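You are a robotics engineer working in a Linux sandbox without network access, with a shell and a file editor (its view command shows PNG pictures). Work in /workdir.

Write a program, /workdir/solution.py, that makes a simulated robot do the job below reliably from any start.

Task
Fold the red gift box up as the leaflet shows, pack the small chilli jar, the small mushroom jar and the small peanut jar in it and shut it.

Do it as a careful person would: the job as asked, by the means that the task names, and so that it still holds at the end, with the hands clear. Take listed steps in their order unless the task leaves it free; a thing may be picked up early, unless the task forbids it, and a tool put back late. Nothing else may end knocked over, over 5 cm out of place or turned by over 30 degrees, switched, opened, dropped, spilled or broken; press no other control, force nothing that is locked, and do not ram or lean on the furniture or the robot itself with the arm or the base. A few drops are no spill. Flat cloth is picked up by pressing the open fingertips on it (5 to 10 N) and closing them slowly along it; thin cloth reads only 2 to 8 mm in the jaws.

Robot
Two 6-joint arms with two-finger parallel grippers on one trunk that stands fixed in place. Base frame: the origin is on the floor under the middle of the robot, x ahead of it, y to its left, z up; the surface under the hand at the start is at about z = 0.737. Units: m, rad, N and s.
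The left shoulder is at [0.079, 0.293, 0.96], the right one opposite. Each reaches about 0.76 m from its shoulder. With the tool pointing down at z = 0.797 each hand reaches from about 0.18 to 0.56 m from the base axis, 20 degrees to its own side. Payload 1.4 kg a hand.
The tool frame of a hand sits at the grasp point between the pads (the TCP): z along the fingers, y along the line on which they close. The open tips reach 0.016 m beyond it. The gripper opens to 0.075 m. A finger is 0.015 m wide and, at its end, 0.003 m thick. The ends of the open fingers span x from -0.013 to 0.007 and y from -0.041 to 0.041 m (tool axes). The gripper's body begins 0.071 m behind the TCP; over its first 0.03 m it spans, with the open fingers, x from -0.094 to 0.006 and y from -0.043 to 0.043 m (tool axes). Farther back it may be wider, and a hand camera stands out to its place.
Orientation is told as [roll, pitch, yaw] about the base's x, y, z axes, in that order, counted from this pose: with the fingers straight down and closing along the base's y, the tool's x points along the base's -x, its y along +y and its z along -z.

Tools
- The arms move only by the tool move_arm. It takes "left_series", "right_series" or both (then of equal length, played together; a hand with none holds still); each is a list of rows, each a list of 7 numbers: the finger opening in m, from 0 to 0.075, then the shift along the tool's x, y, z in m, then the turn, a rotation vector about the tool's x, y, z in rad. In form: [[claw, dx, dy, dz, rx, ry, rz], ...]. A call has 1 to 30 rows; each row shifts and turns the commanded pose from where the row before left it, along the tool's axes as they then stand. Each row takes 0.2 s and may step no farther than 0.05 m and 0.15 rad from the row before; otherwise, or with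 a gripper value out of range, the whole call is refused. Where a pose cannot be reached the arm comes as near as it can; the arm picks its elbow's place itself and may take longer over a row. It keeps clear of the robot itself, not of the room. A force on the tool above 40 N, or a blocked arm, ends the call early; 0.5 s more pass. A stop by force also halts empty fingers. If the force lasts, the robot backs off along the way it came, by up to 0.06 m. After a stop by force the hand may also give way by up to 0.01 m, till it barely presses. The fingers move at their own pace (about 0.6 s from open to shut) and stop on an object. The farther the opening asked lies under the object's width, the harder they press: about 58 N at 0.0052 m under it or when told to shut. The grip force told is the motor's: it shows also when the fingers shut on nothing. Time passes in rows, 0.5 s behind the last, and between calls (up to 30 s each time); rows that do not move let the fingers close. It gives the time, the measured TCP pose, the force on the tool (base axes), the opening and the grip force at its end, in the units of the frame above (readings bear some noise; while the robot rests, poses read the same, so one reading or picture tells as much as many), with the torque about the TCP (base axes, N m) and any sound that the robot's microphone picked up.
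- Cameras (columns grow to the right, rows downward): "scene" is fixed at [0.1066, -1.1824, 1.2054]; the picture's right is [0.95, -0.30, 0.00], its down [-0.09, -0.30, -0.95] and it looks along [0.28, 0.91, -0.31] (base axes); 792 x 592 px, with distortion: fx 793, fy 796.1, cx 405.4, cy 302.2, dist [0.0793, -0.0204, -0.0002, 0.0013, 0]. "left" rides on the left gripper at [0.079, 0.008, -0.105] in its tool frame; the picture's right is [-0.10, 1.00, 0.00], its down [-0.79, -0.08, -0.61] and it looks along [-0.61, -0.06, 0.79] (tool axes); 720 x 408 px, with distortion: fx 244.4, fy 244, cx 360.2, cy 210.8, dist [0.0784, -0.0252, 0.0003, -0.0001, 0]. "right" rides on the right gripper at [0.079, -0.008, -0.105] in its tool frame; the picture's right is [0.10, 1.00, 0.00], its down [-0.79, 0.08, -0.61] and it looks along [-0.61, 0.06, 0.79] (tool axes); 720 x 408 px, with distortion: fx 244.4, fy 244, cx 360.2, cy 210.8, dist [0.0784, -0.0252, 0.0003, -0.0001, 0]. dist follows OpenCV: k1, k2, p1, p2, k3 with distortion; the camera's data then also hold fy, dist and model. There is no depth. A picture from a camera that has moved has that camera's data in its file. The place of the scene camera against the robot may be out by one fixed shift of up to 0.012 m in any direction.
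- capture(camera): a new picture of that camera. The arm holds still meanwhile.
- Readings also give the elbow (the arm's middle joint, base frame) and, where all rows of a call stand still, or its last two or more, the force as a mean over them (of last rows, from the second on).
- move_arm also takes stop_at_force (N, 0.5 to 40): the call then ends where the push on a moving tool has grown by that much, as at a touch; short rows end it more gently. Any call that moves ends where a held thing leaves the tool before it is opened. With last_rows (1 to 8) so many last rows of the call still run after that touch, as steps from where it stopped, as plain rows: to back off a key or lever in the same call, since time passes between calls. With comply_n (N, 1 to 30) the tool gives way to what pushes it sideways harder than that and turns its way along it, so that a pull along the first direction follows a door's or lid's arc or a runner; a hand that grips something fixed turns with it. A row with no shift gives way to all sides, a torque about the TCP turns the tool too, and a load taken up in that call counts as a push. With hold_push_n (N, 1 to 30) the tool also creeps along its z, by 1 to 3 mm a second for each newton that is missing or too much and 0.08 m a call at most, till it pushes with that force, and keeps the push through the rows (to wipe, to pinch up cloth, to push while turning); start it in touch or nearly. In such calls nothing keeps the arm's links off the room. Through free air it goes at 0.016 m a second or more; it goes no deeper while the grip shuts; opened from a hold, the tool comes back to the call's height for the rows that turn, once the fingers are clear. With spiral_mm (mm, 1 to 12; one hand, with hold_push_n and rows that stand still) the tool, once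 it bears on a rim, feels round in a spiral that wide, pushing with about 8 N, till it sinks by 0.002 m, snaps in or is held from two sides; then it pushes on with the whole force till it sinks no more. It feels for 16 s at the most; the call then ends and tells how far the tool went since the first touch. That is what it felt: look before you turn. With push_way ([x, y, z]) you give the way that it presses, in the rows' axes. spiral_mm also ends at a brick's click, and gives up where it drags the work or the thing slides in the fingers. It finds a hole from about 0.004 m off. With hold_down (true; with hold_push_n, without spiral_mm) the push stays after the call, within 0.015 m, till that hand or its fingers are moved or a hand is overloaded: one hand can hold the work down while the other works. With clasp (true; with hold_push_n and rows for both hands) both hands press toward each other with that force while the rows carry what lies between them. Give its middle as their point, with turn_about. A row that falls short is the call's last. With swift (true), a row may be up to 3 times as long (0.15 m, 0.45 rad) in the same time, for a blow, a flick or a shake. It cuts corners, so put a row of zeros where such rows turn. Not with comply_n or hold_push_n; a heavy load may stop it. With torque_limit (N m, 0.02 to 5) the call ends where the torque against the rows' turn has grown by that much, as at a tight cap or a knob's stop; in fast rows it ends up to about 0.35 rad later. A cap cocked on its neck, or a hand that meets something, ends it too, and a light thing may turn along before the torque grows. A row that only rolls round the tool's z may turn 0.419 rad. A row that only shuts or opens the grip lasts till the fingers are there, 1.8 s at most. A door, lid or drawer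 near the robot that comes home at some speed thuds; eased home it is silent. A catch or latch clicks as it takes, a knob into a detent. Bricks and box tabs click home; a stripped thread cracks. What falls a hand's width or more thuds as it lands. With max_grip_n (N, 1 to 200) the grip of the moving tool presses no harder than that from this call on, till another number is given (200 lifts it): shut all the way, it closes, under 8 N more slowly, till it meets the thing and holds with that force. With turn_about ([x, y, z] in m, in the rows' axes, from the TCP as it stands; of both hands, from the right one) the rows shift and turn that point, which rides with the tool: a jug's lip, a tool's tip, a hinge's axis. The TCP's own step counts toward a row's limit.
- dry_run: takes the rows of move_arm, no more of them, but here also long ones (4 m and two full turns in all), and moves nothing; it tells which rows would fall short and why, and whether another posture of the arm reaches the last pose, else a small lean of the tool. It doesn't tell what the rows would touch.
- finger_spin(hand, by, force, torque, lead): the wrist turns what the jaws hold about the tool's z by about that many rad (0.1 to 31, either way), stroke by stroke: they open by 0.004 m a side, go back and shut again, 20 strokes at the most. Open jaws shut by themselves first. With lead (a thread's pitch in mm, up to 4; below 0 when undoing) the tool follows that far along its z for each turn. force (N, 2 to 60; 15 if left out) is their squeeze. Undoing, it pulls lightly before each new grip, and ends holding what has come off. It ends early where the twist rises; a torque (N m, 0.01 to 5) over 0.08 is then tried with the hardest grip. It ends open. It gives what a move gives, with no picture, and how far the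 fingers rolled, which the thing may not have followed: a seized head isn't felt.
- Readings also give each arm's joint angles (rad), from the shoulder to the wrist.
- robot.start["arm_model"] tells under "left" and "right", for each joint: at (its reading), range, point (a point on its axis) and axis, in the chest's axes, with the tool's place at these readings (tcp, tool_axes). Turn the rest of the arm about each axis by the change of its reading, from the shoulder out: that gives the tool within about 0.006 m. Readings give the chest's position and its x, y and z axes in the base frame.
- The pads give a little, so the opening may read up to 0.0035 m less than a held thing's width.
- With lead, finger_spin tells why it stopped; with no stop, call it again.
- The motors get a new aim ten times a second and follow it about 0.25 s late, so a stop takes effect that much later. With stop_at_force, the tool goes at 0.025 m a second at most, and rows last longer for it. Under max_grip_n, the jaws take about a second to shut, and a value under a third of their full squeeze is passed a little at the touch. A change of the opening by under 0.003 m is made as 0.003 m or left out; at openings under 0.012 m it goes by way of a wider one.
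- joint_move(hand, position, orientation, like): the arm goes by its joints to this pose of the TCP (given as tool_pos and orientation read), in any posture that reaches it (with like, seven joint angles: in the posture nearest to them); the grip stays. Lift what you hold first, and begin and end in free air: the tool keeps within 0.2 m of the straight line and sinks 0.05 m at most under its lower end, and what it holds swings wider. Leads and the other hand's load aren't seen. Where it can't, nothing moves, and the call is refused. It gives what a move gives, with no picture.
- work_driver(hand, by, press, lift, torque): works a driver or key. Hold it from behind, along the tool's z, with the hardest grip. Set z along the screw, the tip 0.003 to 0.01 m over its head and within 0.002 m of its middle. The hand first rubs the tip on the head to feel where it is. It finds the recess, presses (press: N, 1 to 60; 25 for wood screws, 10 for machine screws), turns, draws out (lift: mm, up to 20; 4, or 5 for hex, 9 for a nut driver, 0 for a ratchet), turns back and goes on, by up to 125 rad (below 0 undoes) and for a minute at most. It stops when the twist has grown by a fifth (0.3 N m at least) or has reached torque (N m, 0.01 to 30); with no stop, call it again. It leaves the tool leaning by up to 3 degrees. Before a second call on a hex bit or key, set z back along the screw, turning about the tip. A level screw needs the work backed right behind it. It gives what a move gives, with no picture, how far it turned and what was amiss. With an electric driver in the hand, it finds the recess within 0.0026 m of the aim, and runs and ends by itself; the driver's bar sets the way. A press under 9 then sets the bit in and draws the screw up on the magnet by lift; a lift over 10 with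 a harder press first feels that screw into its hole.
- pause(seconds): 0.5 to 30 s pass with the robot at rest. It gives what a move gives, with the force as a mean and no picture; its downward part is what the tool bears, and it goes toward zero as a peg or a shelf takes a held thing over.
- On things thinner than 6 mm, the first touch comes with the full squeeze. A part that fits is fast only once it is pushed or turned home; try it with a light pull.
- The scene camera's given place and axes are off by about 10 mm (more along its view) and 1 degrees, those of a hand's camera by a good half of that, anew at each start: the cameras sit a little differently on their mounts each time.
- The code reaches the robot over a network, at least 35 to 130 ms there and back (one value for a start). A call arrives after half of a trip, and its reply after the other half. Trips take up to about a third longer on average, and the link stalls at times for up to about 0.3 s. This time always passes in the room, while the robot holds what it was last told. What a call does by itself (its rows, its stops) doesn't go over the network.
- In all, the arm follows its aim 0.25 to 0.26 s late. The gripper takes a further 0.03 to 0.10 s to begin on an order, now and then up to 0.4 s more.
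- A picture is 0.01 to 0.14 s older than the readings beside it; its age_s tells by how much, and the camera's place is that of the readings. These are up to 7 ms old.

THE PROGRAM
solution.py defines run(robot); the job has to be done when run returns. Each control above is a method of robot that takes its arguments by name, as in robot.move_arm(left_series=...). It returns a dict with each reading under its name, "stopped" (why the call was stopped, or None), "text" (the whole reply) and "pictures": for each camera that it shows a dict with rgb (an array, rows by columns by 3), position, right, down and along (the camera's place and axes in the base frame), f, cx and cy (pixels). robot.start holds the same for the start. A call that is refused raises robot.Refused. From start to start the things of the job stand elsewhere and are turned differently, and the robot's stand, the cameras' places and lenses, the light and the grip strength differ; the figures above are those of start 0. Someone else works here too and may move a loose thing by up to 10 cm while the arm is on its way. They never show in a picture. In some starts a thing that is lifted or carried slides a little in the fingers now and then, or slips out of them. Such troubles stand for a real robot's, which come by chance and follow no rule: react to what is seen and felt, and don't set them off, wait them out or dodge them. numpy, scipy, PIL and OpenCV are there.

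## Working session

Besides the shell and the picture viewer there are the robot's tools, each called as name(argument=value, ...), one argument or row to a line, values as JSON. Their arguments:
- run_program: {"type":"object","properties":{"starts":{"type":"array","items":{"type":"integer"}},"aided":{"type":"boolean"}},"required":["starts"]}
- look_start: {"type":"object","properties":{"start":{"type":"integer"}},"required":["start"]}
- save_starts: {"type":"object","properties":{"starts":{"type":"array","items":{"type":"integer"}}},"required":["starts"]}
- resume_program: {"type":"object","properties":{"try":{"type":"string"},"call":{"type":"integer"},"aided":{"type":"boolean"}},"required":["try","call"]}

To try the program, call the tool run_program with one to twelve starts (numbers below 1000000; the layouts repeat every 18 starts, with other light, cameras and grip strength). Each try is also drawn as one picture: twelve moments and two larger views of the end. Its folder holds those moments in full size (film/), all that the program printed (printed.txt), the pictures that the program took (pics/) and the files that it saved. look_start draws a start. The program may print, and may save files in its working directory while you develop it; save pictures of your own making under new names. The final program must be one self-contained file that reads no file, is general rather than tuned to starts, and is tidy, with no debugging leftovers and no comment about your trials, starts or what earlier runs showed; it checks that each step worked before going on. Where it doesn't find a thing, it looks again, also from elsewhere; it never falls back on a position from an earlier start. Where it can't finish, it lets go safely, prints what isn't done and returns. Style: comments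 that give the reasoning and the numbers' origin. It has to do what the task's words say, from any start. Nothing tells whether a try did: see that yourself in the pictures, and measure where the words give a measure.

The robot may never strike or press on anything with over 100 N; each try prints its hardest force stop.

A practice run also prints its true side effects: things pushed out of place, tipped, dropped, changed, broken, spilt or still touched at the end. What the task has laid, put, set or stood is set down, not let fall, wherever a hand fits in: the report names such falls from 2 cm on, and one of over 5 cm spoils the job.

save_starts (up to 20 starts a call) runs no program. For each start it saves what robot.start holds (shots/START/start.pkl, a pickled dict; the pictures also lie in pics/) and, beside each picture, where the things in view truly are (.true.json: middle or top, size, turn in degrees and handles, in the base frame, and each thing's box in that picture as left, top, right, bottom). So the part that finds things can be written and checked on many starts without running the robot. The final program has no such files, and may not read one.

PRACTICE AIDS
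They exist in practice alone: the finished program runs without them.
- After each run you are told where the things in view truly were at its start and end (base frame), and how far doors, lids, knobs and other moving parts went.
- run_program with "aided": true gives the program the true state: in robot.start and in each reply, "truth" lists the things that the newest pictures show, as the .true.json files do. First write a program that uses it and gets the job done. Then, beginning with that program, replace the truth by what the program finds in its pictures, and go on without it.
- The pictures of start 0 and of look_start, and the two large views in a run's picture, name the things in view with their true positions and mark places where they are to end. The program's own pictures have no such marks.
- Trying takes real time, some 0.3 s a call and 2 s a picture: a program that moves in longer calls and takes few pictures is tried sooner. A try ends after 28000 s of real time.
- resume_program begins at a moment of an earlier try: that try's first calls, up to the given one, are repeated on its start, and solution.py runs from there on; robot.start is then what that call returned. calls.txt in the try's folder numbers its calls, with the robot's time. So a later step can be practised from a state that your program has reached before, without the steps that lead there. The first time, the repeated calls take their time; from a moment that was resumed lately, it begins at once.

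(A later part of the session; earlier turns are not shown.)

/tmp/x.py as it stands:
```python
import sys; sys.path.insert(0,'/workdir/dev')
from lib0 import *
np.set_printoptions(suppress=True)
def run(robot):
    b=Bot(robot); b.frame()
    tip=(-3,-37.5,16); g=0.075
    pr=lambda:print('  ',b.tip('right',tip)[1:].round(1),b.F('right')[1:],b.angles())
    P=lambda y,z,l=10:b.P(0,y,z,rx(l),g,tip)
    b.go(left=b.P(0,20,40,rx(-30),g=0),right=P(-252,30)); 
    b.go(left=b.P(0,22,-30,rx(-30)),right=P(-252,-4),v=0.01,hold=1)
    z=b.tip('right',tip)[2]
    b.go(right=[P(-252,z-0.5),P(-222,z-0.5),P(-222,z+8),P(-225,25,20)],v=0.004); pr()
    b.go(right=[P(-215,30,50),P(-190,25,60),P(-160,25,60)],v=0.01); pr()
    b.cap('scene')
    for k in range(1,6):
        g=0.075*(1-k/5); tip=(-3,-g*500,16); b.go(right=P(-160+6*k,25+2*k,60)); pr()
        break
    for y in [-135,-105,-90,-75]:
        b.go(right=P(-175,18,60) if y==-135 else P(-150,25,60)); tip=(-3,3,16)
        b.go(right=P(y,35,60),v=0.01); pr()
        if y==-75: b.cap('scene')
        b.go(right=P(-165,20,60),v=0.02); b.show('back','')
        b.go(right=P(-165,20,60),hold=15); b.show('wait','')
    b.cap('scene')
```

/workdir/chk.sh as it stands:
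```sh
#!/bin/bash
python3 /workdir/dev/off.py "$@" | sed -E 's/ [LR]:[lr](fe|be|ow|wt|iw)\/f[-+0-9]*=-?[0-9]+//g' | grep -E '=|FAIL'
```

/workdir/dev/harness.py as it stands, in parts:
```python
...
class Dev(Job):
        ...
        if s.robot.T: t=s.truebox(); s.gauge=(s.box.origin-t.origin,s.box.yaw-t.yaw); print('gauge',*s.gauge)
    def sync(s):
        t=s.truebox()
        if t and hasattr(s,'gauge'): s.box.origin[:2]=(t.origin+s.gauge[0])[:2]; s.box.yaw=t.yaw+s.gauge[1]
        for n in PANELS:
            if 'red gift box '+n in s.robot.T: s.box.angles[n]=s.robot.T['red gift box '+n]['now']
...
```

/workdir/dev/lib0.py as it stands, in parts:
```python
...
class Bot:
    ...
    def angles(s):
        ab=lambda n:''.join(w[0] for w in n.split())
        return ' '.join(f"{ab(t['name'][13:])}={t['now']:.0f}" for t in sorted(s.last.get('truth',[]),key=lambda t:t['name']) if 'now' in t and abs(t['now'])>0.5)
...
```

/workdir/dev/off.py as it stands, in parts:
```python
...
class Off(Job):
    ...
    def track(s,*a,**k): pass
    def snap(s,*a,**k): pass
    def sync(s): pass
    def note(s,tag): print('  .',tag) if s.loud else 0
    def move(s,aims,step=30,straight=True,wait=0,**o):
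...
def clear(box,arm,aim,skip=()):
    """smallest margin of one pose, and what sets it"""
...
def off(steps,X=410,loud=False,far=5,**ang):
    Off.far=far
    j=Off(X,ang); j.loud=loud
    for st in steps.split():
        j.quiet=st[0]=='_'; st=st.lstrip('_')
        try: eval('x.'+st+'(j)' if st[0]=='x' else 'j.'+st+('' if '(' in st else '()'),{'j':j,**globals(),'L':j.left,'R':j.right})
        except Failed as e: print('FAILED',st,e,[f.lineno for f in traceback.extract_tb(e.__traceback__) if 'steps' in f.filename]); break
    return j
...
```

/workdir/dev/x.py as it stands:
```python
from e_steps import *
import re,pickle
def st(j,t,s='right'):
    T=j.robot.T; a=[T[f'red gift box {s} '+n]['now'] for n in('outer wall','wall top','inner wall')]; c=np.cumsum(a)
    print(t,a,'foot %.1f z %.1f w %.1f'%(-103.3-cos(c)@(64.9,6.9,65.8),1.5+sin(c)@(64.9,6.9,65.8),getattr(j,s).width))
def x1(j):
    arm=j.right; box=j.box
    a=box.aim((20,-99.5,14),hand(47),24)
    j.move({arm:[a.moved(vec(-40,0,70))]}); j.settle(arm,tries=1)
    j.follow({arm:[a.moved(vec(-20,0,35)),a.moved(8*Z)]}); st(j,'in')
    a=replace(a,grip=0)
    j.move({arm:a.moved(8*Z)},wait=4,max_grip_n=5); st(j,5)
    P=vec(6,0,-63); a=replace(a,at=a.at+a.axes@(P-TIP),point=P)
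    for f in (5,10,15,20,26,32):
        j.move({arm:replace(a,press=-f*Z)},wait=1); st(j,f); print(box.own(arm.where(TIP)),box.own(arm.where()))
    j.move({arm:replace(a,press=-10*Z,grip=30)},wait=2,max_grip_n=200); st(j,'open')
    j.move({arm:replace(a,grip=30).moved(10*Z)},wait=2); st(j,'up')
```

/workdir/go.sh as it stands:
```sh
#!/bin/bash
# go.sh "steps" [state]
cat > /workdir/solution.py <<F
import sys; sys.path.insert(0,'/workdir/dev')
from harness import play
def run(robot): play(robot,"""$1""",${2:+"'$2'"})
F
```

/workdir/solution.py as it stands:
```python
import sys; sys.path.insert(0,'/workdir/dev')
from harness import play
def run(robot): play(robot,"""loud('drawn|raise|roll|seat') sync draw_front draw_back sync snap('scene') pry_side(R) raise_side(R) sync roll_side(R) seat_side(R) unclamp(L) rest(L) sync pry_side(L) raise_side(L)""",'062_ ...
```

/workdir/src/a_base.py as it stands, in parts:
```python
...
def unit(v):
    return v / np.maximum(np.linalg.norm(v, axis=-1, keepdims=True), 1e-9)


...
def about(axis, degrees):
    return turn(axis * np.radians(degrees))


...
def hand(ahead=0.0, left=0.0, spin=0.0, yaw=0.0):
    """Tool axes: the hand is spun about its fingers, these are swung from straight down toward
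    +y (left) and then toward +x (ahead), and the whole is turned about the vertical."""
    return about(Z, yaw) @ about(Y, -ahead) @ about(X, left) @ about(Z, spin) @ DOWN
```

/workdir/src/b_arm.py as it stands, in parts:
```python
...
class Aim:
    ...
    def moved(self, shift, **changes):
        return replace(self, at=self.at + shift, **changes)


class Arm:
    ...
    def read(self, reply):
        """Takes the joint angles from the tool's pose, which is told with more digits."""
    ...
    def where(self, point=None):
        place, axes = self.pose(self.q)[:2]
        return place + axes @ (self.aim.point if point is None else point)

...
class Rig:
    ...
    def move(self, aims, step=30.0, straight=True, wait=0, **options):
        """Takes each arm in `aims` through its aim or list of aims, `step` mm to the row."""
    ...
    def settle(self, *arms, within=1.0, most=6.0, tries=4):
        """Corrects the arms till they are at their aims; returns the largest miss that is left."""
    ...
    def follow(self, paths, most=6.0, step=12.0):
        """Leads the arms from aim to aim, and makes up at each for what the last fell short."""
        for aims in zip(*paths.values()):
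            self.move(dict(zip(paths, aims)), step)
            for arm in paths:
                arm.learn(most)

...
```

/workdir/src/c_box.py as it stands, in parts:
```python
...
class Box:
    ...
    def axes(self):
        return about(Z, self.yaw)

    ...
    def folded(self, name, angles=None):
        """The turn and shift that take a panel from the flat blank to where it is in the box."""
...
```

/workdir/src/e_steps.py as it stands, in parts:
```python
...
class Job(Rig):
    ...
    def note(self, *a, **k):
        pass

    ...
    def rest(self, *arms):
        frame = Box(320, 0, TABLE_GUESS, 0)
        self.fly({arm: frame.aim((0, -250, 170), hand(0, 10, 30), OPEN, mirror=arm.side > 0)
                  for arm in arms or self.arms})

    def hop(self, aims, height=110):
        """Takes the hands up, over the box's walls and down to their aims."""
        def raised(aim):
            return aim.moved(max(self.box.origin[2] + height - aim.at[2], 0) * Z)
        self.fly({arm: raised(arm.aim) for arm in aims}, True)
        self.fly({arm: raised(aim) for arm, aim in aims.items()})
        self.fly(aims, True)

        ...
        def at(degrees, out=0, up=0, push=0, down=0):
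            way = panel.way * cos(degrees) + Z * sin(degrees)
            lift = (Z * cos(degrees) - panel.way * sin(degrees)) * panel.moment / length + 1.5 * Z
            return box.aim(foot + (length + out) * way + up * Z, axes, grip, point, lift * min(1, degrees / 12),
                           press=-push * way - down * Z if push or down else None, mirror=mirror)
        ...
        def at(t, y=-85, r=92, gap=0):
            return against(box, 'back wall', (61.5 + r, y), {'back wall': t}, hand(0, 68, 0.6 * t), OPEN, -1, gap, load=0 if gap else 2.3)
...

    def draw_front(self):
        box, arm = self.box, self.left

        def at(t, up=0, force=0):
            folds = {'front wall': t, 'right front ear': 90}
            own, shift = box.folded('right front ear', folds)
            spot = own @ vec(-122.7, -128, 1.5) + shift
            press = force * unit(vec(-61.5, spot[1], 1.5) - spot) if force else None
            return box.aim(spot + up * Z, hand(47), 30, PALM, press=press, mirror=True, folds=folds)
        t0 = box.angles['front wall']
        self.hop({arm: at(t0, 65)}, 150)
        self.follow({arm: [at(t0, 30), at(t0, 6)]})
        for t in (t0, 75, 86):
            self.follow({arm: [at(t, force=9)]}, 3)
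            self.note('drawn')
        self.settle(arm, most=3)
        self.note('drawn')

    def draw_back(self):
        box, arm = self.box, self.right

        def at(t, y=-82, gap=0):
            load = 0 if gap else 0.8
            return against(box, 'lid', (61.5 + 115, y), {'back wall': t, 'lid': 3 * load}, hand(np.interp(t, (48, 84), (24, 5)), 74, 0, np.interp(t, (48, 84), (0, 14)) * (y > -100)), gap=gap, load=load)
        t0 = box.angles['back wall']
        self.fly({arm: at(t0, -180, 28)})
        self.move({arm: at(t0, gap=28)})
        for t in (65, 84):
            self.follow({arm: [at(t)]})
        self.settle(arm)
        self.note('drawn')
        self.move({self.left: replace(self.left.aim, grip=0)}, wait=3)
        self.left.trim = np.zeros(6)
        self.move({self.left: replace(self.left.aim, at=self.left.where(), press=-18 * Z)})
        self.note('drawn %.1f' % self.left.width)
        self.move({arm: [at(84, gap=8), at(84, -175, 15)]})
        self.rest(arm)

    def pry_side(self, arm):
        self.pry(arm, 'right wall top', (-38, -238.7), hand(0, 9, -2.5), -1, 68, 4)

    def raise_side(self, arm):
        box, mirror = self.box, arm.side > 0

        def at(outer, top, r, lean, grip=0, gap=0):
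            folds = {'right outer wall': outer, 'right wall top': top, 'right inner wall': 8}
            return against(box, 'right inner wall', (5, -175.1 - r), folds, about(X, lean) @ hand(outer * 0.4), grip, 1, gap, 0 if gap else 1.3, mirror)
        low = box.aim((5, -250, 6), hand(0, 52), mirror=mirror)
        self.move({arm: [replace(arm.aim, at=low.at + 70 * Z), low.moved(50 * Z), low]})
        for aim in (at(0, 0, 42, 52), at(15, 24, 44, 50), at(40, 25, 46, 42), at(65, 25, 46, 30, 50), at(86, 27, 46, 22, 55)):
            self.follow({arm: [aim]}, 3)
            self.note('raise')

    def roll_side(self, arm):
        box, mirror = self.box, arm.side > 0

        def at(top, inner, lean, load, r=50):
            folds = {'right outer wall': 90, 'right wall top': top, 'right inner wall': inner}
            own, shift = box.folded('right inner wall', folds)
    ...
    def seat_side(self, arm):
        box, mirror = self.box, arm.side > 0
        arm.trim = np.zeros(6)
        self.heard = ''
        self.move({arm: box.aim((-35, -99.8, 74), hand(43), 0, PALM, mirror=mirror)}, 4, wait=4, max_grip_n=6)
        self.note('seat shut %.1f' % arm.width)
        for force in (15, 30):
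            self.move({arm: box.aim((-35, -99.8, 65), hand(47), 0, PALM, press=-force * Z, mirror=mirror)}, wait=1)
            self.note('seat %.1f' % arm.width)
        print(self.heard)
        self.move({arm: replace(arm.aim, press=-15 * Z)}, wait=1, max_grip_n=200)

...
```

```bash
cd /workdir
python3 - <<'E'
import re
p='src/e_steps.py'; s=open(p).read()
s=s.replace("""        self.follow({arm: [at(t0, 30), at(t0, 6)]})
        for t in (t0, 75, 86):
            self.follow({arm: [at(t, force=9)]}, 3)
            self.note('drawn')
        self.settle(arm, most=3)
        self.note('drawn')
""","""        self.follow({arm: [at(t0, 30), at(t0, 6), at(t0, -1)]})
        self.move({arm: [at(t0, force=2), at(t0, force=4), at(t0, force=9)]})
        self.note('drawn')
        t = t0 + box.own(arm.where())[0] - box.own(arm.aim.at)[0]
        for _ in range(3):
            short = 85 - box.angles['front wall']
            if abs(short) < 2:
                break
            self.follow({arm: [at(t + short / 2, force=9), at(t + short, force=9)]}, 3)
            self.settle(arm, most=3)
            t += short
            self.track()
            self.note('drawn')
""")
s=s.replace("for force in (15, 30):","for force in (12, 23):")
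open(p,'w').write(s)
p='dev/harness.py'; s=open(p).read()
s=s.replace("    def sync(s):","    def track(s): s.sync()\n    def sync(s):",1)
open(p,'w').write(s)
E
./go.sh "loud('drawn|roll|seat') sync draw_front draw_back sync pry_side(R) raise_side(R) sync roll_side(R) seat_side(R) unclamp(L) rest(L) sync pry_side(L) raise_side(L)" 062_start12/s224.pkl
```

```text
(no output)
```

resume_program(
  try="062_start12",
  call=224,
  aided=true,
)

```text
start 12: the program ran to its end; ended at 434 s after 73 calls; force stops 0; side effects: giftbox right side is still touched; giftbox right inner is still touched; giftbox left inner is still touched; giftbox right roll is still touched; picture: runs/064_start12/film.png
truly, at the start (base frame, m): red gift box middle [0.41, 0.004, 0.737], turned -94.0 degrees; small chilli jar middle [0.498, 0.3, 0.755], turned -107.0 degrees; red gift box inside top [0.413, 0.003, 0.738], turned -94.0 degrees; small mushroom jar middle [0.661, 0.23, 0.755], turned -100.0 degrees; small peanut jar middle [0.446, -0.357, 0.755], turned 10.0 degrees; red gift box right front ear middle [0.309, -0.118, 0.737], turned to -0.0 degrees (shut 90.0, open 0.0); red gift box left front ear middle [0.325, 0.137, 0.737], turned to -0.0 degrees (shut 90.0, open 0.0); red gift box front wall middle [0.316, 0.01, 0.737], turned to 0.0 degrees (shut 90.0, open 0.0); red gift box right outer wall middle [0.401, -0.132, 0.737], turned to 0.0 degrees (shut 90.0, open 0.0); red gift box left outer wall middle [0.418, 0.139, 0.737], turned to 0.0 degrees (shut 90.0, open 0.0); red gift box left wall top middle [0.421, 0.175, 0.737], turned to 0.0 degrees (shut 90.0, open 0.0); red gift box right wall top middle [0.399, -0.168, 0.737], turned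 to 0.0 degrees (shut 90.0, open 0.0); red gift box left inner wall middle [0.423, 0.21, 0.737], turned to 0.0 degrees (shut 90.0, open 0.0); red gift box right inner wall middle [0.396, -0.203, 0.737], turned to 0.0 degrees (shut 90.0, open 0.0); red gift box right back ear middle [0.494, -0.129, 0.737], turned to 0.0 degrees (shut 90.0, open 0.0); red gift box left back ear middle [0.51, 0.125, 0.737], turned to 0.0 degrees (shut 90.0, open 0.0)
truly, at the end (base frame, m): red gift box middle [0.364, 0.012, 0.737], turned -91.0 degrees; small chilli jar middle [0.522, 0.296, 0.755], turned -109.0 degrees; small mushroom jar middle [0.661, 0.23, 0.755], turned -100.0 degrees; small peanut jar middle [0.448, -0.359, 0.755], turned 8.0 degrees; red gift box right outer wall middle [0.363, -0.091, 0.77], turned to 90.4 degrees (shut 90.0, open 0.0); red gift box right inner wall middle [0.363, -0.085, 0.773], turned to 120.3 degrees (shut 90.0, open 0.0); red gift box right back ear middle [0.401, -0.089, 0.771], turned to 89.9 degrees (shut 90.0, open 0.0); red gift box left inner wall middle [0.366, 0.103, 0.835], turned to 7.2 degrees (shut 90.0, open 0.0); red gift box right wall top middle [0.363, -0.088, 0.804], turned to 59.3 degrees (shut 90.0, open 0.0); red gift box left wall top middle [0.366, 0.121, 0.805], turned to 32.7 degrees (shut 90.0, open 0.0); red gift box right front ear middle [0.329, -0.088, 0.768], turned to 89.9 degrees (shut 90.0, open 0.0); red gift box left outer wall middle [0.366, 0.119, 0.77], turned to 83.0 degrees (shut 90.0, open 0.0); red gift box left lid wing middle [0.442, 0.127, 0.862], turned to 0.0 degrees (shut 90.0, open 0.0); red gift box left front ear middle [0.332, 0.113, 0.768], turned to 89.2 degrees (shut 90.0, open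 0.0); red gift box left back ear middle [0.404, 0.112, 0.772], turned to 88.7 degrees (shut 90.0, open 0.0); red gift box right lid wing middle [0.434, -0.105, 0.862], turned to 13.2 degrees (shut 90.0, open 0.0)
truly, parts that move: red gift box right front ear turns from 90 (shut) to 0 (open) degrees: -0 at the start, -0 to 94.9 on the way, 89.9 at the end; red gift box left front ear turns from 90 (shut) to 0 (open) degrees: -0 at the start, -0 to 94.2 on the way, 89.2 at the end; red gift box front wall turns from 90 (shut) to 0 (open) degrees: 0 at the start, 0 to 91 on the way, 91 at the end; red gift box right outer wall turns from 90 (shut) to 0 (open) degrees: 0 at the start, 0 to 90.5 on the way, 90.4 at the end; red gift box left outer wall turns from 90 (shut) to 0 (open) degrees: 0 at the start, -0.3 to 83 on the way, 83 at the end; red gift box left wall top turns from 90 (shut) to 0 (open) degrees: 0 at the start, -0.1 to 43.5 on the way, 32.7 at the end; red gift box right wall top turns from 90 (shut) to 0 (open) degrees: 0 at the start, 0 to 59.3 on the way, 59.3 at the end; red gift box left inner wall turns from 90 (shut) to 0 (open) degrees: 0 at the start, 0 to 13.9 on the way, 7.2 at the end
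231 drawn Le(2,-3,0)F(2,-0,-12) Re(-0,1,-2)F(-0,-0,2)
236 drawn Le(1,1,1)F(-2,1,-9) fw=87 lfe=82
236 == draw_front t=13 fw=87 bw=48 lfe=82 lbe=89 rfe=89 rbe=88 rlw=13
244 drawn Re(-1,0,-1)F(-1,-0,0) bw=75 lfe=76 box(-13,-6,0,-5,0)
246 drawn 2.1 Le(-1,-0,-0)F(0,-0,-18) fw=90 bw=77 lfe=94 lbe=93 box(-9,6,0,-3,0)
248 == draw_back t=44 fw=90 bw=77 lfe=94 lbe=93 rfe=89 rbe=88 rlw=13
260 == pry_side(R) t=81 fw=90 bw=77 lfe=94 lbe=93 rfe=88 rbe=88 row=0 rwt=18 riw=1 rlw=13
266 == raise_side(R) t=102 fw=90 bw=77 lfe=94 lbe=93 rfe=89 rbe=88 row=82 rwt=33 riw=7 rlw=13
267 roll 55.4 54.9 Re(-0,-6,-3)F(1,3,-4) rbe=97 row=90 rwt=58 riw=13
268 roll 58.0 58.0 Re(2,-2,3)F(2,3,-6) riw=44
269 roll 49.7 50.2 Re(6,0,5)F(1,1,-4) rbe=94 rwt=48 riw=78
270 roll 41.7 41.3 Re(8,3,10)F(-1,1,-3) rbe=92 rwt=40 riw=100
271 roll 39.0 40.8 Re(10,8,13)F(-2,-0,-2) rfe=95 rwt=36 riw=109
272 roll 26.5 Re(12,12,20)F(2,-0,-12) rfe=90 rbe=90 rwt=40 riw=116 box(2,2,0,1,0)
272 == roll_side(R) t=120 fw=90 bw=77 lfe=94 lbe=93 rfe=90 rbe=90 row=90 rwt=40 riw=116 rlw=13
273 seat shut 29.4 Re(3,11,16)F(7,2,-15) riw=110 box(4,4,0,3,0)
274 seat 32.0 Re(5,15,11)F(4,0,-19) rwt=41
275 seat 33.0 Re(4,15,7)F(3,-0,-27) bw=79

276 == seat_side(R) t=133 fw=90 bw=79 lfe=93 lbe=93 rfe=90 rbe=90 row=90 rwt=44 riw=118 rlw=13
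279 == unclamp(L) t=144 fw=90 bw=82 lfe=89 lbe=89 rfe=90 rbe=90 row=90 rwt=57 riw=122 rlw=13
280 == rest(L) t=150 fw=91 bw=82 lfe=89 lbe=89 rfe=90 rbe=90 row=90 rwt=58 riw=122 rlw=13
291 == pry_side(L) t=185 fw=91 bw=82 lfe=89 lbe=89 low=-0 lwt=18 liw=1 rfe=90 rbe=90 row=90 rwt=59 riw=121 rlw=13
297 == raise_side(L) t=206 fw=91 bw=82 lfe=89 lbe=89 low=83 lwt=33 liw=7 rfe=90 rbe=90 row=90 rwt=59 riw=120 rlw=13
```

```bash
cd /workdir
python3 - <<'E'
p='src/e_steps.py'; s=open(p).read()
a=s.index("    def draw_front(self):"); b=s.index("    def pry_side(self, arm):")
s=s[:a]+'''    def draw_back(self):
        box, arm = self.box, self.right

        def at(t, back=0, grip=0):
            folds = {'back wall': t, 'right back ear': 90}
            own, shift = box.folded('right back ear', folds)
            return box.aim(own @ vec(100, -130, 1.5) + shift, hand(t - 40), grip, TIP + back * Z, folds=folds)
        t0 = box.angles['back wall']
        self.hop({arm: at(t0, 45, 35)})
        self.follow({arm: [at(t0, 20, 35), at(t0, 0, 35)]})
        self.settle(arm)
        self.move({arm: at(t0)}, wait=3)
        self.note('drawn %.1f' % arm.width)
        self.follow({arm: [at((t0 + 85) / 2), at(85)]})
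        self.settle(arm)
        self.note('drawn')

    def draw_front(self):
        box, arm = self.box, self.left

        def at(t, up=0, press=None):
            folds = {'front wall': t, 'right front ear': 90}
            own, shift = box.folded('right front ear', folds)
            spot = own @ vec(-122.7, -128, 1.5) + shift
            return box.aim(spot + up * Z, hand(47), 30, PALM, press=press, mirror=True, folds=folds)
        t0 = box.angles['front wall']
        self.hop({arm: at(t0, 65)}, 150)
        self.follow({arm: [at(t0, 30), at(t0, 6), at(t0, -1)]})
        self.move({arm: [at(t0, press=-force * Z) for force in (2, 4, 10)]})
        self.note('drawn')
        self.follow({arm: [at(t, press=-10 * Z) for t in (80, 97)]}, 1.5)
        self.note('drawn')
        back = replace(arm.aim, at=arm.where() - 6.5 * box.axes[:, 0], press=box.axes @ (-2.5, 0, -10))
        arm.trim = np.zeros(6)
        self.move({arm: back})
        self.note('drawn')
        self.settle(arm, most=3)
        self.note('drawn')
        self.move({arm: replace(back, grip=0)}, wait=3)
        arm.trim = np.zeros(6)
        self.note('drawn %.1f' % arm.width)
        self.move({self.right: replace(self.right.aim, grip=35)}, wait=2)
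        self.move({arm: replace(arm.aim, at=arm.where(), press=-18 * Z), self.right: replace(self.right.aim, point=TIP + 55 * Z, folds={})})
        self.rest(self.right)

'''+s[b:]
open(p,'w').write(s)
E
./chk.sh "draw_back draw_front" X=372 bw=48 fw=62 fe=89 be=89 rlw=13 far=10
./go.sh "loud('drawn|roll|seat') sync draw_back draw_front sync pry_side(R) raise_side(R) sync roll_side(R) seat_side(R) unclamp(L) rest(L) sync pry_side(L) raise_side(L) sync roll_side(L) seat_side(L)" 062_start12/s224.pkl
```

```text
draw_front:255 {'fw': 62, 'lfe': 90} L:lfe/rail=4
draw_front:255 {'fw': 62, 'lfe': 90} L:lfe/rail=-2
draw_front:256 {'fw': 62, 'lfe': 90} L:lfe/rail=-1
draw_front:262 {'fw': 97, 'lfe': 90} L:fw/rail=8 L:lfe/rail=-2
```

resume_program(
  try="062_start12",
  call=224,
  aided=true,
)

```text
start 12: the program ran to its end; ended at 458 s after 95 calls; force stops 0; side effects: giftbox right side is still touched; giftbox right inner is still touched; giftbox left side is still touched; giftbox left inner is still touched; giftbox right roll is still touched; giftbox left roll is still touched; picture: runs/065_start12/film.png
truly, at the start (base frame, m): red gift box middle [0.41, 0.004, 0.737], turned -94.0 degrees; small chilli jar middle [0.498, 0.3, 0.755], turned -107.0 degrees; red gift box inside top [0.413, 0.003, 0.738], turned -94.0 degrees; small mushroom jar middle [0.661, 0.23, 0.755], turned -100.0 degrees; small peanut jar middle [0.446, -0.357, 0.755], turned 10.0 degrees; red gift box right front ear middle [0.309, -0.118, 0.737], turned to -0.0 degrees (shut 90.0, open 0.0); red gift box left front ear middle [0.325, 0.137, 0.737], turned to -0.0 degrees (shut 90.0, open 0.0); red gift box front wall middle [0.316, 0.01, 0.737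], turned to 0.0 degrees (shut 90.0, open 0.0); red gift box right outer wall middle [0.401, -0.132, 0.737], turned to 0.0 degrees (shut 90.0, open 0.0); red gift box left outer wall middle [0.418, 0.139, 0.737], turned to 0.0 degrees (shut 90.0, open 0.0); red gift box left wall top middle [0.421, 0.175, 0.737], turned to 0.0 degrees (shut 90.0, open 0.0); red gift box right wall top middle [0.399, -0.168, 0.737], turned to 0.0 degrees (shut 90.0, open 0.0); red gift box left inner wall middle [0.423, 0.21, 0.737], turned to 0.0 degrees (shut 90.0, open 0.0); red gift box right inner wall middle [0.396, -0.203, 0.737], turned to 0.0 degrees (shut 90.0, open 0.0); red gift box right back ear middle [0.494, -0.129, 0.737], turned to 0.0 degrees (shut 90.0, open 0.0); red gift box left back ear middle [0.51, 0.125, 0.737], turned to 0.0 degrees (shut 90.0, open 0.0)
truly, at the end (base frame, m): red gift box middle [0.376, 0.007, 0.738], turned -89.0 degrees; small chilli jar middle [0.522, 0.296, 0.755], turned -109.0 degrees; small mushroom jar middle [0.661, 0.23, 0.755], turned -100.0 degrees; small peanut jar middle [0.446, -0.35, 0.755], turned 11.0 degrees; red gift box right outer wall middle [0.376, -0.096, 0.77], turned to 90.0 degrees (shut 90.0, open 0.0); red gift box left outer wall middle [0.374, 0.111, 0.77], turned to 89.9 degrees (shut 90.0, open 0.0); red gift box left inner wall middle [0.374, 0.104, 0.771], turned to 90.5 degrees (shut 90.0, open 0.0); red gift box left back ear middle [0.409, 0.108, 0.77], turned to 89.6 degrees (shut 90.0, open 0.0); red gift box right back ear middle [0.411, -0.092, 0.77], turned to 89.6 degrees (shut 90.0, open 0.0); red gift box right front ear middle [0.341, -0.093, 0.769], turned to 89.6 degrees (shut 90.0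, open 0.0); red gift box left front ear middle [0.339, 0.107, 0.769], turned to 89.6 degrees (shut 90.0, open 0.0); red gift box right wall top middle [0.376, -0.093, 0.803], turned to 81.7 degrees (shut 90.0, open 0.0); red gift box left wall top middle [0.373, 0.107, 0.803], turned to 90.0 degrees (shut 90.0, open 0.0); red gift box back wall middle [0.438, 0.008, 0.771], turned to 88.2 degrees (shut 90.0, open 0.0); red gift box right lid wing middle [0.436, -0.108, 0.864], turned to 11.8 degrees (shut 90.0, open 0.0); red gift box front wall middle [0.313, 0.007, 0.769], turned to 88.4 degrees (shut 90.0, open 0.0)
truly, parts that move: red gift box right front ear turns from 90 (shut) to 0 (open) degrees: -0 at the start, -0 to 90.8 on the way, 89.6 at the end; red gift box left front ear turns from 90 (shut) to 0 (open) degrees: -0 at the start, -0 to 91.3 on the way, 89.6 at the end; red gift box front wall turns from 90 (shut) to 0 (open) degrees: 0 at the start, 0 to 88.4 on the way, 88.4 at the end; red gift box right outer wall turns from 90 (shut) to 0 (open) degrees: 0 at the start, 0 to 90.4 on the way, 90 at the end; red gift box left outer wall turns from 90 (shut) to 0 (open) degrees: 0 at the start, 0 to 90.4 on the way, 89.9 at the end; red gift box left wall top turns from 90 (shut) to 0 (open) degrees: 0 at the start, -0.1 to 99.4 on the way, 90 at the end; red gift box right wall top turns from 90 (shut) to 0 (open) degrees: 0 at the start, 0 to 92.8 on the way, 81.7 at the end; red gift box left inner wall turns from 90 (shut) to 0 (open) degrees: 0 at the start, 0 to 110.4 on the way, 90.5 at the end
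de(R) t=108 fw=88 bw=85 lfe=91 lbe=91 rfe=89 rbe=88 row=81 rwt=35 riw=9 rlw=12
274 roll 55.4 55.4 Re(-1,-4,-1)F(0,1,-2) rbe=90 row=90 rwt=56 riw=14
275 roll 58.0 58.2 Re(-0,-6,-2)F(0,1,-3) rwt=91
276 roll 49.7 49.4 Re(4,-1,6)F(1,2,-5) rwt=93 riw=29
277 roll 41.7 43.2 Re(7,1,6)F(-0,1,-2) riw=49
278 roll 39.0 38.2 Re(7,2,4)F(-1,1,-2) riw=64
    ## 279 move_arm 397.4 stopped in row 7 (right hand): the held thing left the tool; the commanded pose is now the measured one ["right joints allow a turn about the tool's z of: [1.396, -0.349]"]
    ## 280 joint_move 398.2 None []
    ## 281 joint_move 399.6 None []
282 roll 17.4 Re(4,3,3)F(-1,0,-3) rfe=91 rwt=68 riw=108 box(3,1,0,1,0)
282 == roll_side(R) t=133 fw=88 bw=85 lfe=90 lbe=91 rfe=91 rbe=90 row=90 rwt=68 riw=108 rlw=12
283 seat shut 8.8 Re(-5,-1,-1)F(2,-0,-2) riw=111
284 seat 8.8 Re(-7,1,5)F(4,-1,-16) rwt=76 riw=104
    ## heard: click, click
285 seat 9.1 Re(-8,3,1)F(3,-2,-25) rwt=81 riw=100
heard: click, click
286 == seat_side(R) t=145 fw=88 bw=85 lfe=90 lbe=91 rfe=90 rbe=90 row=90 rwt=81 riw=100 rlw=12
289 == unclamp(L) t=152 fw=88 bw=86 lfe=89 lbe=89 rfe=90 rbe=90 row=90 rwt=81 riw=100 rlw=12
290 == rest(L) t=156 fw=88 bw=86 lfe=89 lbe=89 rfe=90 rbe=90 row=90 rwt=81 riw=100 rlw=12
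300 == pry_side(L) t=183 fw=88 bw=86 lfe=89 lbe=89 low=-0 lwt=18 liw=1 rfe=90 rbe=90 row=90 rwt=81 riw=99 rlw=12
306 == raise_side(L) t=200 fw=88 bw=86 lfe=89 lbe=89 low=82 lwt=34 liw=7 rfe=90 rbe=90 row=90 rwt=81 riw=99 rlw=12
307 roll 55.4 54.6 Le(-2,6,-3)F(0,-2,-2) low=90 lwt=58 liw=12
308 roll 58.0 57.7 Le(-1,2,-2)F(-0,-0,-1) lwt=92
309 roll 49.7 49.9 Le(3,-1,7)F(2,-2,-4) lwt=99 liw=21
310 roll 41.7 41.6 Le(6,-2,6)F(0,-1,-2) liw=43
311 roll 39.0 37.4 Le(7,-2,4)F(-1,-0,-3) liw=58
    ## 312 move_arm 448.9 stopped in row 7 (left hand): the held thing left the tool; the commanded pose is now the measured one ["left joints allow a turn about the tool's z of: [0.524, -1.396]"]
    ## 313 joint_move 450.2 None []
    ## 314 joint_move 451.1 None []
315 roll 17.9 Le(4,-4,4)F(-1,-0,-2) lfe=91 lbe=91 lwt=69 liw=106 box(2,-0,0,-0,1)
315 == roll_side(L) t=228 fw=88 bw=87 lfe=91 lbe=91 low=90 lwt=69 liw=106 rfe=90 rbe=90 row=90 rwt=82 riw=99 rlw=12
316 seat shut 8.6 Le(-5,-0,-2)F(1,1,0) liw=110
    ## heard: click, click
317 seat 9.1 Le(-4,-1,4)F(2,1,-14) lwt=90 liw=91
318 seat 9.4 Le(-6,-0,0)F(2,1,-24)
heard: click, click
319 == seat_side(L) t=241 fw=88 bw=88 lfe=90 lbe=90 low=90 lwt=90 liw=90 rfe=90 rbe=90 row=90 rwt=82 riw=99 rlw=12
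```

```bash
cd /workdir && head -12 runs/065*/log.txt
ls runs/065_start12/*.pkl | xargs -n1 basename | tr '\n' ' '; ls runs/065_start12/film
```

```text
234 drawn 2.1 Le(-4,2,-3)F(0,-0,3) Re(-0,-0,-1)F(-0,-0,-1) rbe=90
237 drawn Re(-0,-1,-0)F(-2,-0,2) bw=85 rbe=89 box(2,2,0,-1,0)
237 == draw_back t=19 fw=62 bw=85 lfe=89 lbe=89 rfe=89 rbe=89 rlw=13
244 drawn Le(-0,0,-2)F(1,0,-10)
246 drawn Le(-5,1,4)F(7,-2,-19)
247 drawn Le(4,-2,2)F(-3,0,-10) lfe=87
251 drawn
252 drawn 2.1 Le(-0,-0,2)F(-1,1,-13) lfe=91 lbe=90 box(1,4,0,-1,0)
255 == draw_front t=55 fw=88 bw=85 lfe=91 lbe=91 rfe=89 rbe=86 rlw=13
262 down Re(0,-1,-0)F(-0,0,-3) box(-0,0,0,-0,0)
263 push Re(-0,-6,0)F(-0,5,-3)
264 pry 7 Re(1,-1,-1)F(-0,4,1) row=3
s237.pkl s255.pkl s267.pkl s273.pkl s282.pkl s286.pkl s289.pkl s290.pkl s300.pkl s306.pkl s315.pkl s319.pkl 00_320s.png
01_337s.png
02_337s.png
03_356s.png
04_378s.png
05_378s.png
06_398s.png
07_398s.png
08_419s.png
09_442s.png
10_442s.png
11_458s.png
```

View /workdir/runs/065_start12/film.png

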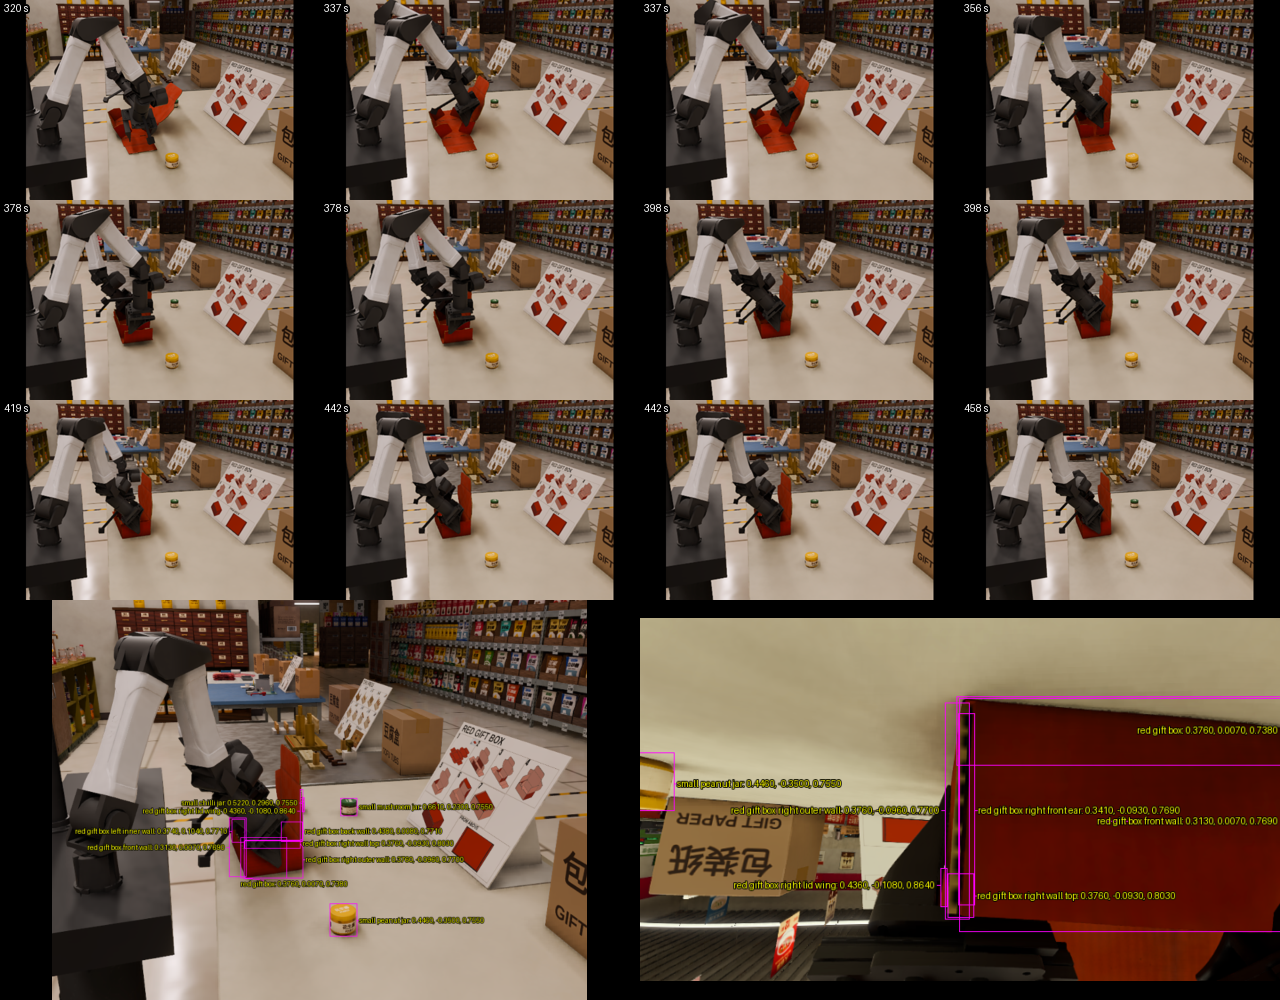

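```bash
cd /workdir
cat >> src/e_steps.py <<'E'

    def pack(self, arm, name, spot, pitch=35):
        box = self.box
        jar = self.find_jar(name)
        way = jar - arm.points[0]
        grasp = Aim(vec(*jar[:2], box.origin[2] + 27), hand(pitch, yaw=np.degrees(np.arctan2(way[1], way[0]))), OPEN, vec(-3, 0, 0))
        self.hop({arm: grasp.moved(-60 * grasp.axes[:, 2])})
        self.follow({arm: [grasp.moved(-30 * grasp.axes[:, 2]), grasp]})
        self.settle(arm, within=2)
        grasp = replace(grasp, grip=0)
        self.move({arm: grasp}, wait=3)
        height = arm.where()[2] - box.origin[2]
        self.note('jar %.1f' % arm.width)
        self.move({arm: grasp.moved(30 * Z - 20 * unit(way))})
        goal = box.aim((*spot, CARD + height), hand(pitch), 0, grasp.point)
        self.fly({arm: [grasp.moved(85 * Z - 50 * unit(way)), goal.moved(85 * Z + arm.side * 120 * Y - 20 * X), goal.moved(80 * Z - 10 * X)]}, True)
        self.settle(arm, within=2)
        self.note('jar over')
        self.follow({arm: [goal.moved(35 * Z), goal.moved(6 * Z)]})
        self.move({arm: [goal, replace(goal, press=-3 * Z)]}, 4)
        self.note('jar down')
        goal = replace(goal, grip=arm.width + 9)
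        self.move({arm: replace(goal, grip=0)})
        self.move({arm: goal}, wait=2)
        self.move({arm: goal.moved(80 * Z - 10 * X)})

    def clamp_front(self, arm):
        box = self.box

        def at(back, grip):
            return box.aim((-63, -45, 35), hand(0, 25, 90), grip, TIP + back * Z, mirror=arm.side > 0)
        self.hop({arm: at(55, 25)})
        self.follow({arm: [at(35, 25), at(0, 25)]})
        self.move({arm: at(0, 0)}, wait=3)
        arm.trim = np.zeros(6)
        self.move({arm: replace(arm.aim, press=-15 * Z)})
        self.note('clamp %.1f' % arm.width)

    def release(self, arm):
        arm.trim = np.zeros(6)
        aim = replace(arm.aim, at=arm.where(), press=None)
        self.move({arm: aim})
        self.move({arm: replace(aim, grip=25)}, wait=2)
        self.move({arm: arm.aim.moved(-60 * aim.axes[:, 2], folds={})})

    def crease_flap(self):
        box, arm = self.box, self.right

        def at(f, back=0, grip=0):
            own, shift = box.folded('flap', {'flap': f})
            return box.aim(own @ vec(282, -68, 1.5) + shift, own @ hand(0, 90, 180), grip, TIP + back * Z, folds={'flap': f})
        self.fly({arm: at(0, 60, 50)})
        self.follow({arm: [at(0, 30, 50), at(0, 0, 50)]})
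        self.move({arm: at(0)}, wait=3)
        self.note('flap %.1f' % arm.width)
        for f in (35, 70, 100, 125):
            self.follow({arm: [at(f)]})
            self.note('flap %d' % f)
        arm.trim = np.zeros(6)
        self.move({arm: [at(95), at(63)]})
        self.move({arm: at(63, 0, 25)}, wait=2)
        self.move({arm: at(63, 100, 25)})
E
python3 - <<'E'
p='/workdir/dev/harness.py'; s=open(p).read()
s=s.replace("    def track(s): s.sync()","""    def track(s): s.sync()
    def find_jar(s,n):
        t=s.robot.T[f'small {n} jar']; return np.array(t['middle'])*1e3+s.gauge[0]""")
open(p,'w').write(s)
p='/workdir/dev/off.py'; s=open(p).read()
s=s.replace("    def sync(s): pass","""    def sync(s): pass
    def find_jar(s,n): return vec(*dict(chilli=(522,296),mushroom=(661,230),peanut=(446,-350))[n],0)""")
open(p,'w').write(s)
E
python3 -c "
import json;print([t for t in json.load(open('/workdir/shots/12/pics/000_scene.true.json')) if 'chilli' in t['name']])" 2>&1 | tail -1
./chk.sh "pack(R,'peanut',(28,-48)) rest(R) pack(L,'chilli',(28,48)) pack(L,'mushroom',(-14,0)) clamp_front(L) crease_flap" X=372 bw=88 fw=88 fe=90 be=90 ow=90 wt=90 iw=90 rlw=13 far=10
```

```text
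TypeError: string indices must be integers, not 'str'
pack:336  R:f/f64=6
pack:339  R:f/f71=2 R:l/f64=-4 R:rlw/rail=0
pack:339  R:l/f65=-5
pack:340  R:rwt/rail=10 R:riw/rail=10
pack:345  R:f/f-69=4
rest:34  R:f/rail=-1 R:rlw/f-33=8
pack:336  L:f/f64=6
pack:339  L:f/f71=2 L:l/f64=-4 L:llw/rail=0
pack:339  L:l/f65=-5
pack:340  L:lwt/rail=10 L:liw/rail=10
pack:345  L:f/f+69=4
pack:327  L:f/f-64=6
pack:327  L:l/f-66=-13 L:f/cyl=-30 L:llw/f+67=-13
pack:336  L:llw/f40=-7
pack:343  L:fw/f74=8
FAILED crease_flap the right hand does not reach [441. -68. 962.] [372]
```

```bash
cd /workdir && python3 - <<'E'
p='src/e_steps.py'; s=open(p).read()
s=s.replace("""        self.fly({arm: [grasp.moved(85 * Z - 50 * unit(way)), goal.moved(85 * Z + arm.side * 120 * Y - 20 * X), goal.moved(80 * Z - 10 * X)]}, True)""",
"""        gate = box.aim((-15, arm.side * 230, 115), hand(pitch), 0, grasp.point)
        self.fly({arm: [grasp.moved(85 * Z - 50 * unit(way)), gate, goal.moved(80 * Z - 10 * X)]}, True)""")
s=s.replace("""        self.move({arm: goal.moved(80 * Z - 10 * X)})""","""        self.move({arm: [goal.moved(65 * Z - 10 * X), replace(gate, grip=OPEN)]})""")
open(p,'w').write(s)
E
cat > dev/t.py <<'E'
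from off import *
for Xb in (372,340):
  j=Off(Xb,dict(bw=88,fw=88,fe=90,be=90,ow=90,wt=90,iw=90,rlw=13)); box=j.box; out=[]
  for spin in range(-180,180,20):
    for yaw in (-30,-15,0,15,30):
        r=[]
        for f in (0,60,125):
            own,sh=box.folded('flap',{'flap':f})
            r.append(clear(box,R,box.aim(own@vec(282,-68,1.5)+sh,own@hand(0,90,spin,yaw),0,folds={'flap':f}),('f',)))
            if r[-1][0]<-50: break
        out.append((round(min(r)[0]),spin,yaw,[(round(a),b) for a,b in r]))
  print(*sorted(out)[::-1][:6],sep='\n')
E
python3 dev/t.py; python3 - <<'E'
import sys; sys.path[:0]=['/workdir/dev']
import common,inspect; print(inspect.getsource(common)[:900])
E
```

```text
(5, -80, 0, [(9, 'J5'), (11, 'J5'), (5, 'J4')])
(0, -100, 0, [(9, 'J5'), (11, 'J5'), (0, 'rlw')])
(-99, 160, 30, [(-99, 'reach')])
(-99, 160, 15, [(-99, 'reach')])
(-99, 160, 0, [(-99, 'reach')])
(-99, 160, -15, [(-99, 'reach')])
(0, -100, 0, [(10, 'J5'), (12, 'J5'), (0, 'rlw')])
(-99, 160, 30, [(-99, 'reach')])
(-99, 160, 15, [(-99, 'reach')])
(-99, 160, 0, [(-99, 'reach')])
(-99, 160, -15, [(-99, 'reach')])
(-99, 160, -30, [(-99, 'reach')])
import json,pickle,numpy as np,cv2,sys
sys.path.insert(0,'/workdir/dev')
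from sheet import sheet
def truth(i):
    T={}
    for c in ['scene','left','right']:
        for t in json.load(open(f'/workdir/shots/{i}/pics/000_{c}.true.json'))['things']: T[t['name']]=t
    return T
def start(i): return pickle.load(open(f'/workdir/shots/{i}/start.pkl','rb'))
PIV={'back wall':(61.5,0),'front wall':(-61.5,0),'left back ear':(94.8,99.8),'left front ear':(-94.8,99.8),'right back ear':(94.8,-99.8),'right front ear':(-94.8,-99.8),'left inner wall':(0,175),'right inner wall':(0,-175),'left lid wing':(184.5,92.5),'right lid wing':(184.5,-92.5),'left outer wall':(0,103.4),'right outer wall':(0,-103.4),'left wall top':(0,168.2),'right wall top':(0,-168.2)}
def boxpose(T):
    A=[(0,0)];B=[T['red gift box']['centre'][:2]]
    for k,v in PIV.items():
        if 'red gift box '+k in T: A.append(v);B.append(
```

```bash
cd /workdir && cat > dev/t.py <<'E'
from off import *
for Xb,Yb,W in ((360,0,-25),(360,60,-20),(360,100,0),(330,40,-30)):
  j=Off(Xb,dict(bw=88,fw=88,fe=90,be=90,ow=90,wt=90,iw=90,rlw=13)); box=j.box; out=[]; box.origin[1]=Yb; box.yaw=W
  for spin in range(-100,-30,10):
        r=[]
        for f in (0,40,80,125):
            own,sh=box.folded('flap',{'flap':f})
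            a=box.aim(own@vec(282,-68,1.5)+sh,own@hand(0,90,0,spin+90)@about(Z,0),0,folds={'flap':f})
            r.append(clear(box,R,a,('f',)))
            if r[-1][0]<-50: break
        out.append((round(min(r)[0]),spin+90,[(round(a),b) for a,b in r]))
  print(Xb,Yb,W,*sorted(out)[::-1][:3],sep=' ')
  out=[]
  for yaw in range(-10,50,10):
        r=[]
        for f in (0,40,80,125):
            own,sh=box.folded('flap',{'flap':f})
            a=box.aim(own@vec(282,-68,1.5)+sh,own@hand(0,90,180,yaw),0,folds={'flap':f})
            r.append(clear(box,R,a,('f',)))
        out.append((round(min(r)[0]),yaw,[(round(a),b) for a,b in r]))
  print('   180:',*sorted(out)[::-1][:3],sep=' ')
E
python3 dev/t.py
```

```text
360 0 -25 (-99, 50, [(30, 'l'), (30, 'l'), (27, 'pl'), (-99, 'reach')]) (-99, 40, [(30, 'l'), (30, 'l'), (19, 'J4'), (-99, 'reach')]) (-99, 30, [(29, 'l'), (29, 'l'), (-99, 'reach')])
   180: (-99, 40, [(-99, 'reach'), (-99, 'reach'), (-99, 'reach'), (-99, 'reach')]) (-99, 30, [(-99, 'reach'), (-99, 'reach'), (-99, 'reach'), (-99, 'reach')]) (-99, 20, [(-99, 'reach'), (-99, 'reach'), (-99, 'reach'), (-99, 'reach')])
360 60 -20 (-99, 50, [(30, 'l'), (30, 'l'), (30, 'pl'), (-99, 'reach')]) (-99, 40, [(30, 'l'), (30, 'l'), (27, 'pl'), (-99, 'reach')]) (-99, 30, [(29, 'l'), (29, 'l'), (12, 'J4'), (-99, 'reach')])
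   180: (-99, 40, [(-99, 'reach'), (-99, 'reach'), (6, 'J4'), (-99, 'reach')]) (-99, 30, [(-99, 'reach'), (-99, 'reach'), (-99, 'reach'), (-99, 'reach')]) (-99, 20, [(-99, 'reach'), (-99, 'reach'), (-99, 'reach'), (-99, 'reach')])
360 100 0 (-99, 50, [(30, 'l'), (30, 'l'), (30, 'l'), (-99, 'reach')]) (-99, 40, [(29, 'l'), (30, 'l'), (30, 'l'), (-99, 'reach')]) (-99, 30, [(29, 'l'), (29, 'l'), (22, 'J4'), (-99, 'reach')])
   180: (-99, 40, [(-99, 'reach'), (4, 'J6'), (20, 'rlw'), (-99, 'reach')]) (-99, 30, [(-99, 'reach'), (3, 'J6'), (7, 'rlw'), (-99, 'reach')]) (-99, 20, [(-99, 'reach'), (-99, 'reach'), (2, 'rlw'), (-99, 'reach')])
330 40 -30 (-99, 50, [(30, 'l'), (30, 'l'), (22, 'pl'), (-99, 'reach')]) (-99, 40, [(30, 'l'), (30, 'l'), (18, 'pl'), (-99, 'reach')]) (-99, 30, [(29, 'l'), (29, 'l'), (12, 'J4'), (-99, 'reach')])
   180: (-99, 40, [(-99, 'reach'), (-99, 'reach'), (-99, 'reach'), (-99, 'reach')]) (-99, 30, [(-99, 'reach'), (-99, 'reach'), (-99, 'reach'), (-99, 'reach')]) (-99, 20, [(-99, 'reach'), (-99, 'reach'), (-99, 'reach'), (-99, 'reach')])
```

```bash
cd /workdir && cat > dev/t.py <<'E'
from off import *
for Xb,Yb,W in ((360,0,0),(360,60,0),(360,120,0),(400,60,0)):
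  j=Off(Xb,dict(bw=88,fw=88,fe=90,be=90,ow=90,wt=90,iw=90,rlw=13)); box=j.box; out=[]; box.origin[1]=Yb; box.yaw=W
  for a_ in (10,20,30):
        r=[]
        for f,l in ((0,0),(60,-5),(100,-12),(112,-14),(125,-14)):
            F={'flap':f,'lid':l}; own,sh=box.folded('flap',F)
            a=box.aim(own@vec(276,-68,1.5)+sh,own@hand(0,90,0,a_),0,folds=F)
            r.append(clear(box,R,a,('f',)))
        print(Xb,Yb,a_,*['%d%s'%x for x in r],'|',end=' ')
  print()
print(np.degrees(R.limits))
E
python3 dev/t.py
```

```text
360 0 10 22l 22l -99reach -99reach -99reach | 360 0 20 22l 22l -99reach -99reach -99reach | 360 0 30 22l 22l -99reach -99reach -99reach | 
360 60 10 22l 22l -99reach -99reach -99reach | 360 60 20 22l 22l -99reach -99reach -99reach | 360 60 30 22l 22l -99reach -99reach -99reach | 
360 120 10 22l 22l 8J4 -99reach -99reach | 360 120 20 22l 22l 6J4 -99reach -99reach | 360 120 30 22l 22l 6J4 -99reach -99reach | 
400 60 10 22l 22l 12J4 -99reach -99reach | 400 60 20 22l 22l 8J4 -99reach -99reach | 400 60 30 22l 22l 5J4 -99reach -99reach | 
[[-148.  -88.    2.  -88.    2. -118.]
 [ 173.  118.  175.   88.  178.  118.]]
```

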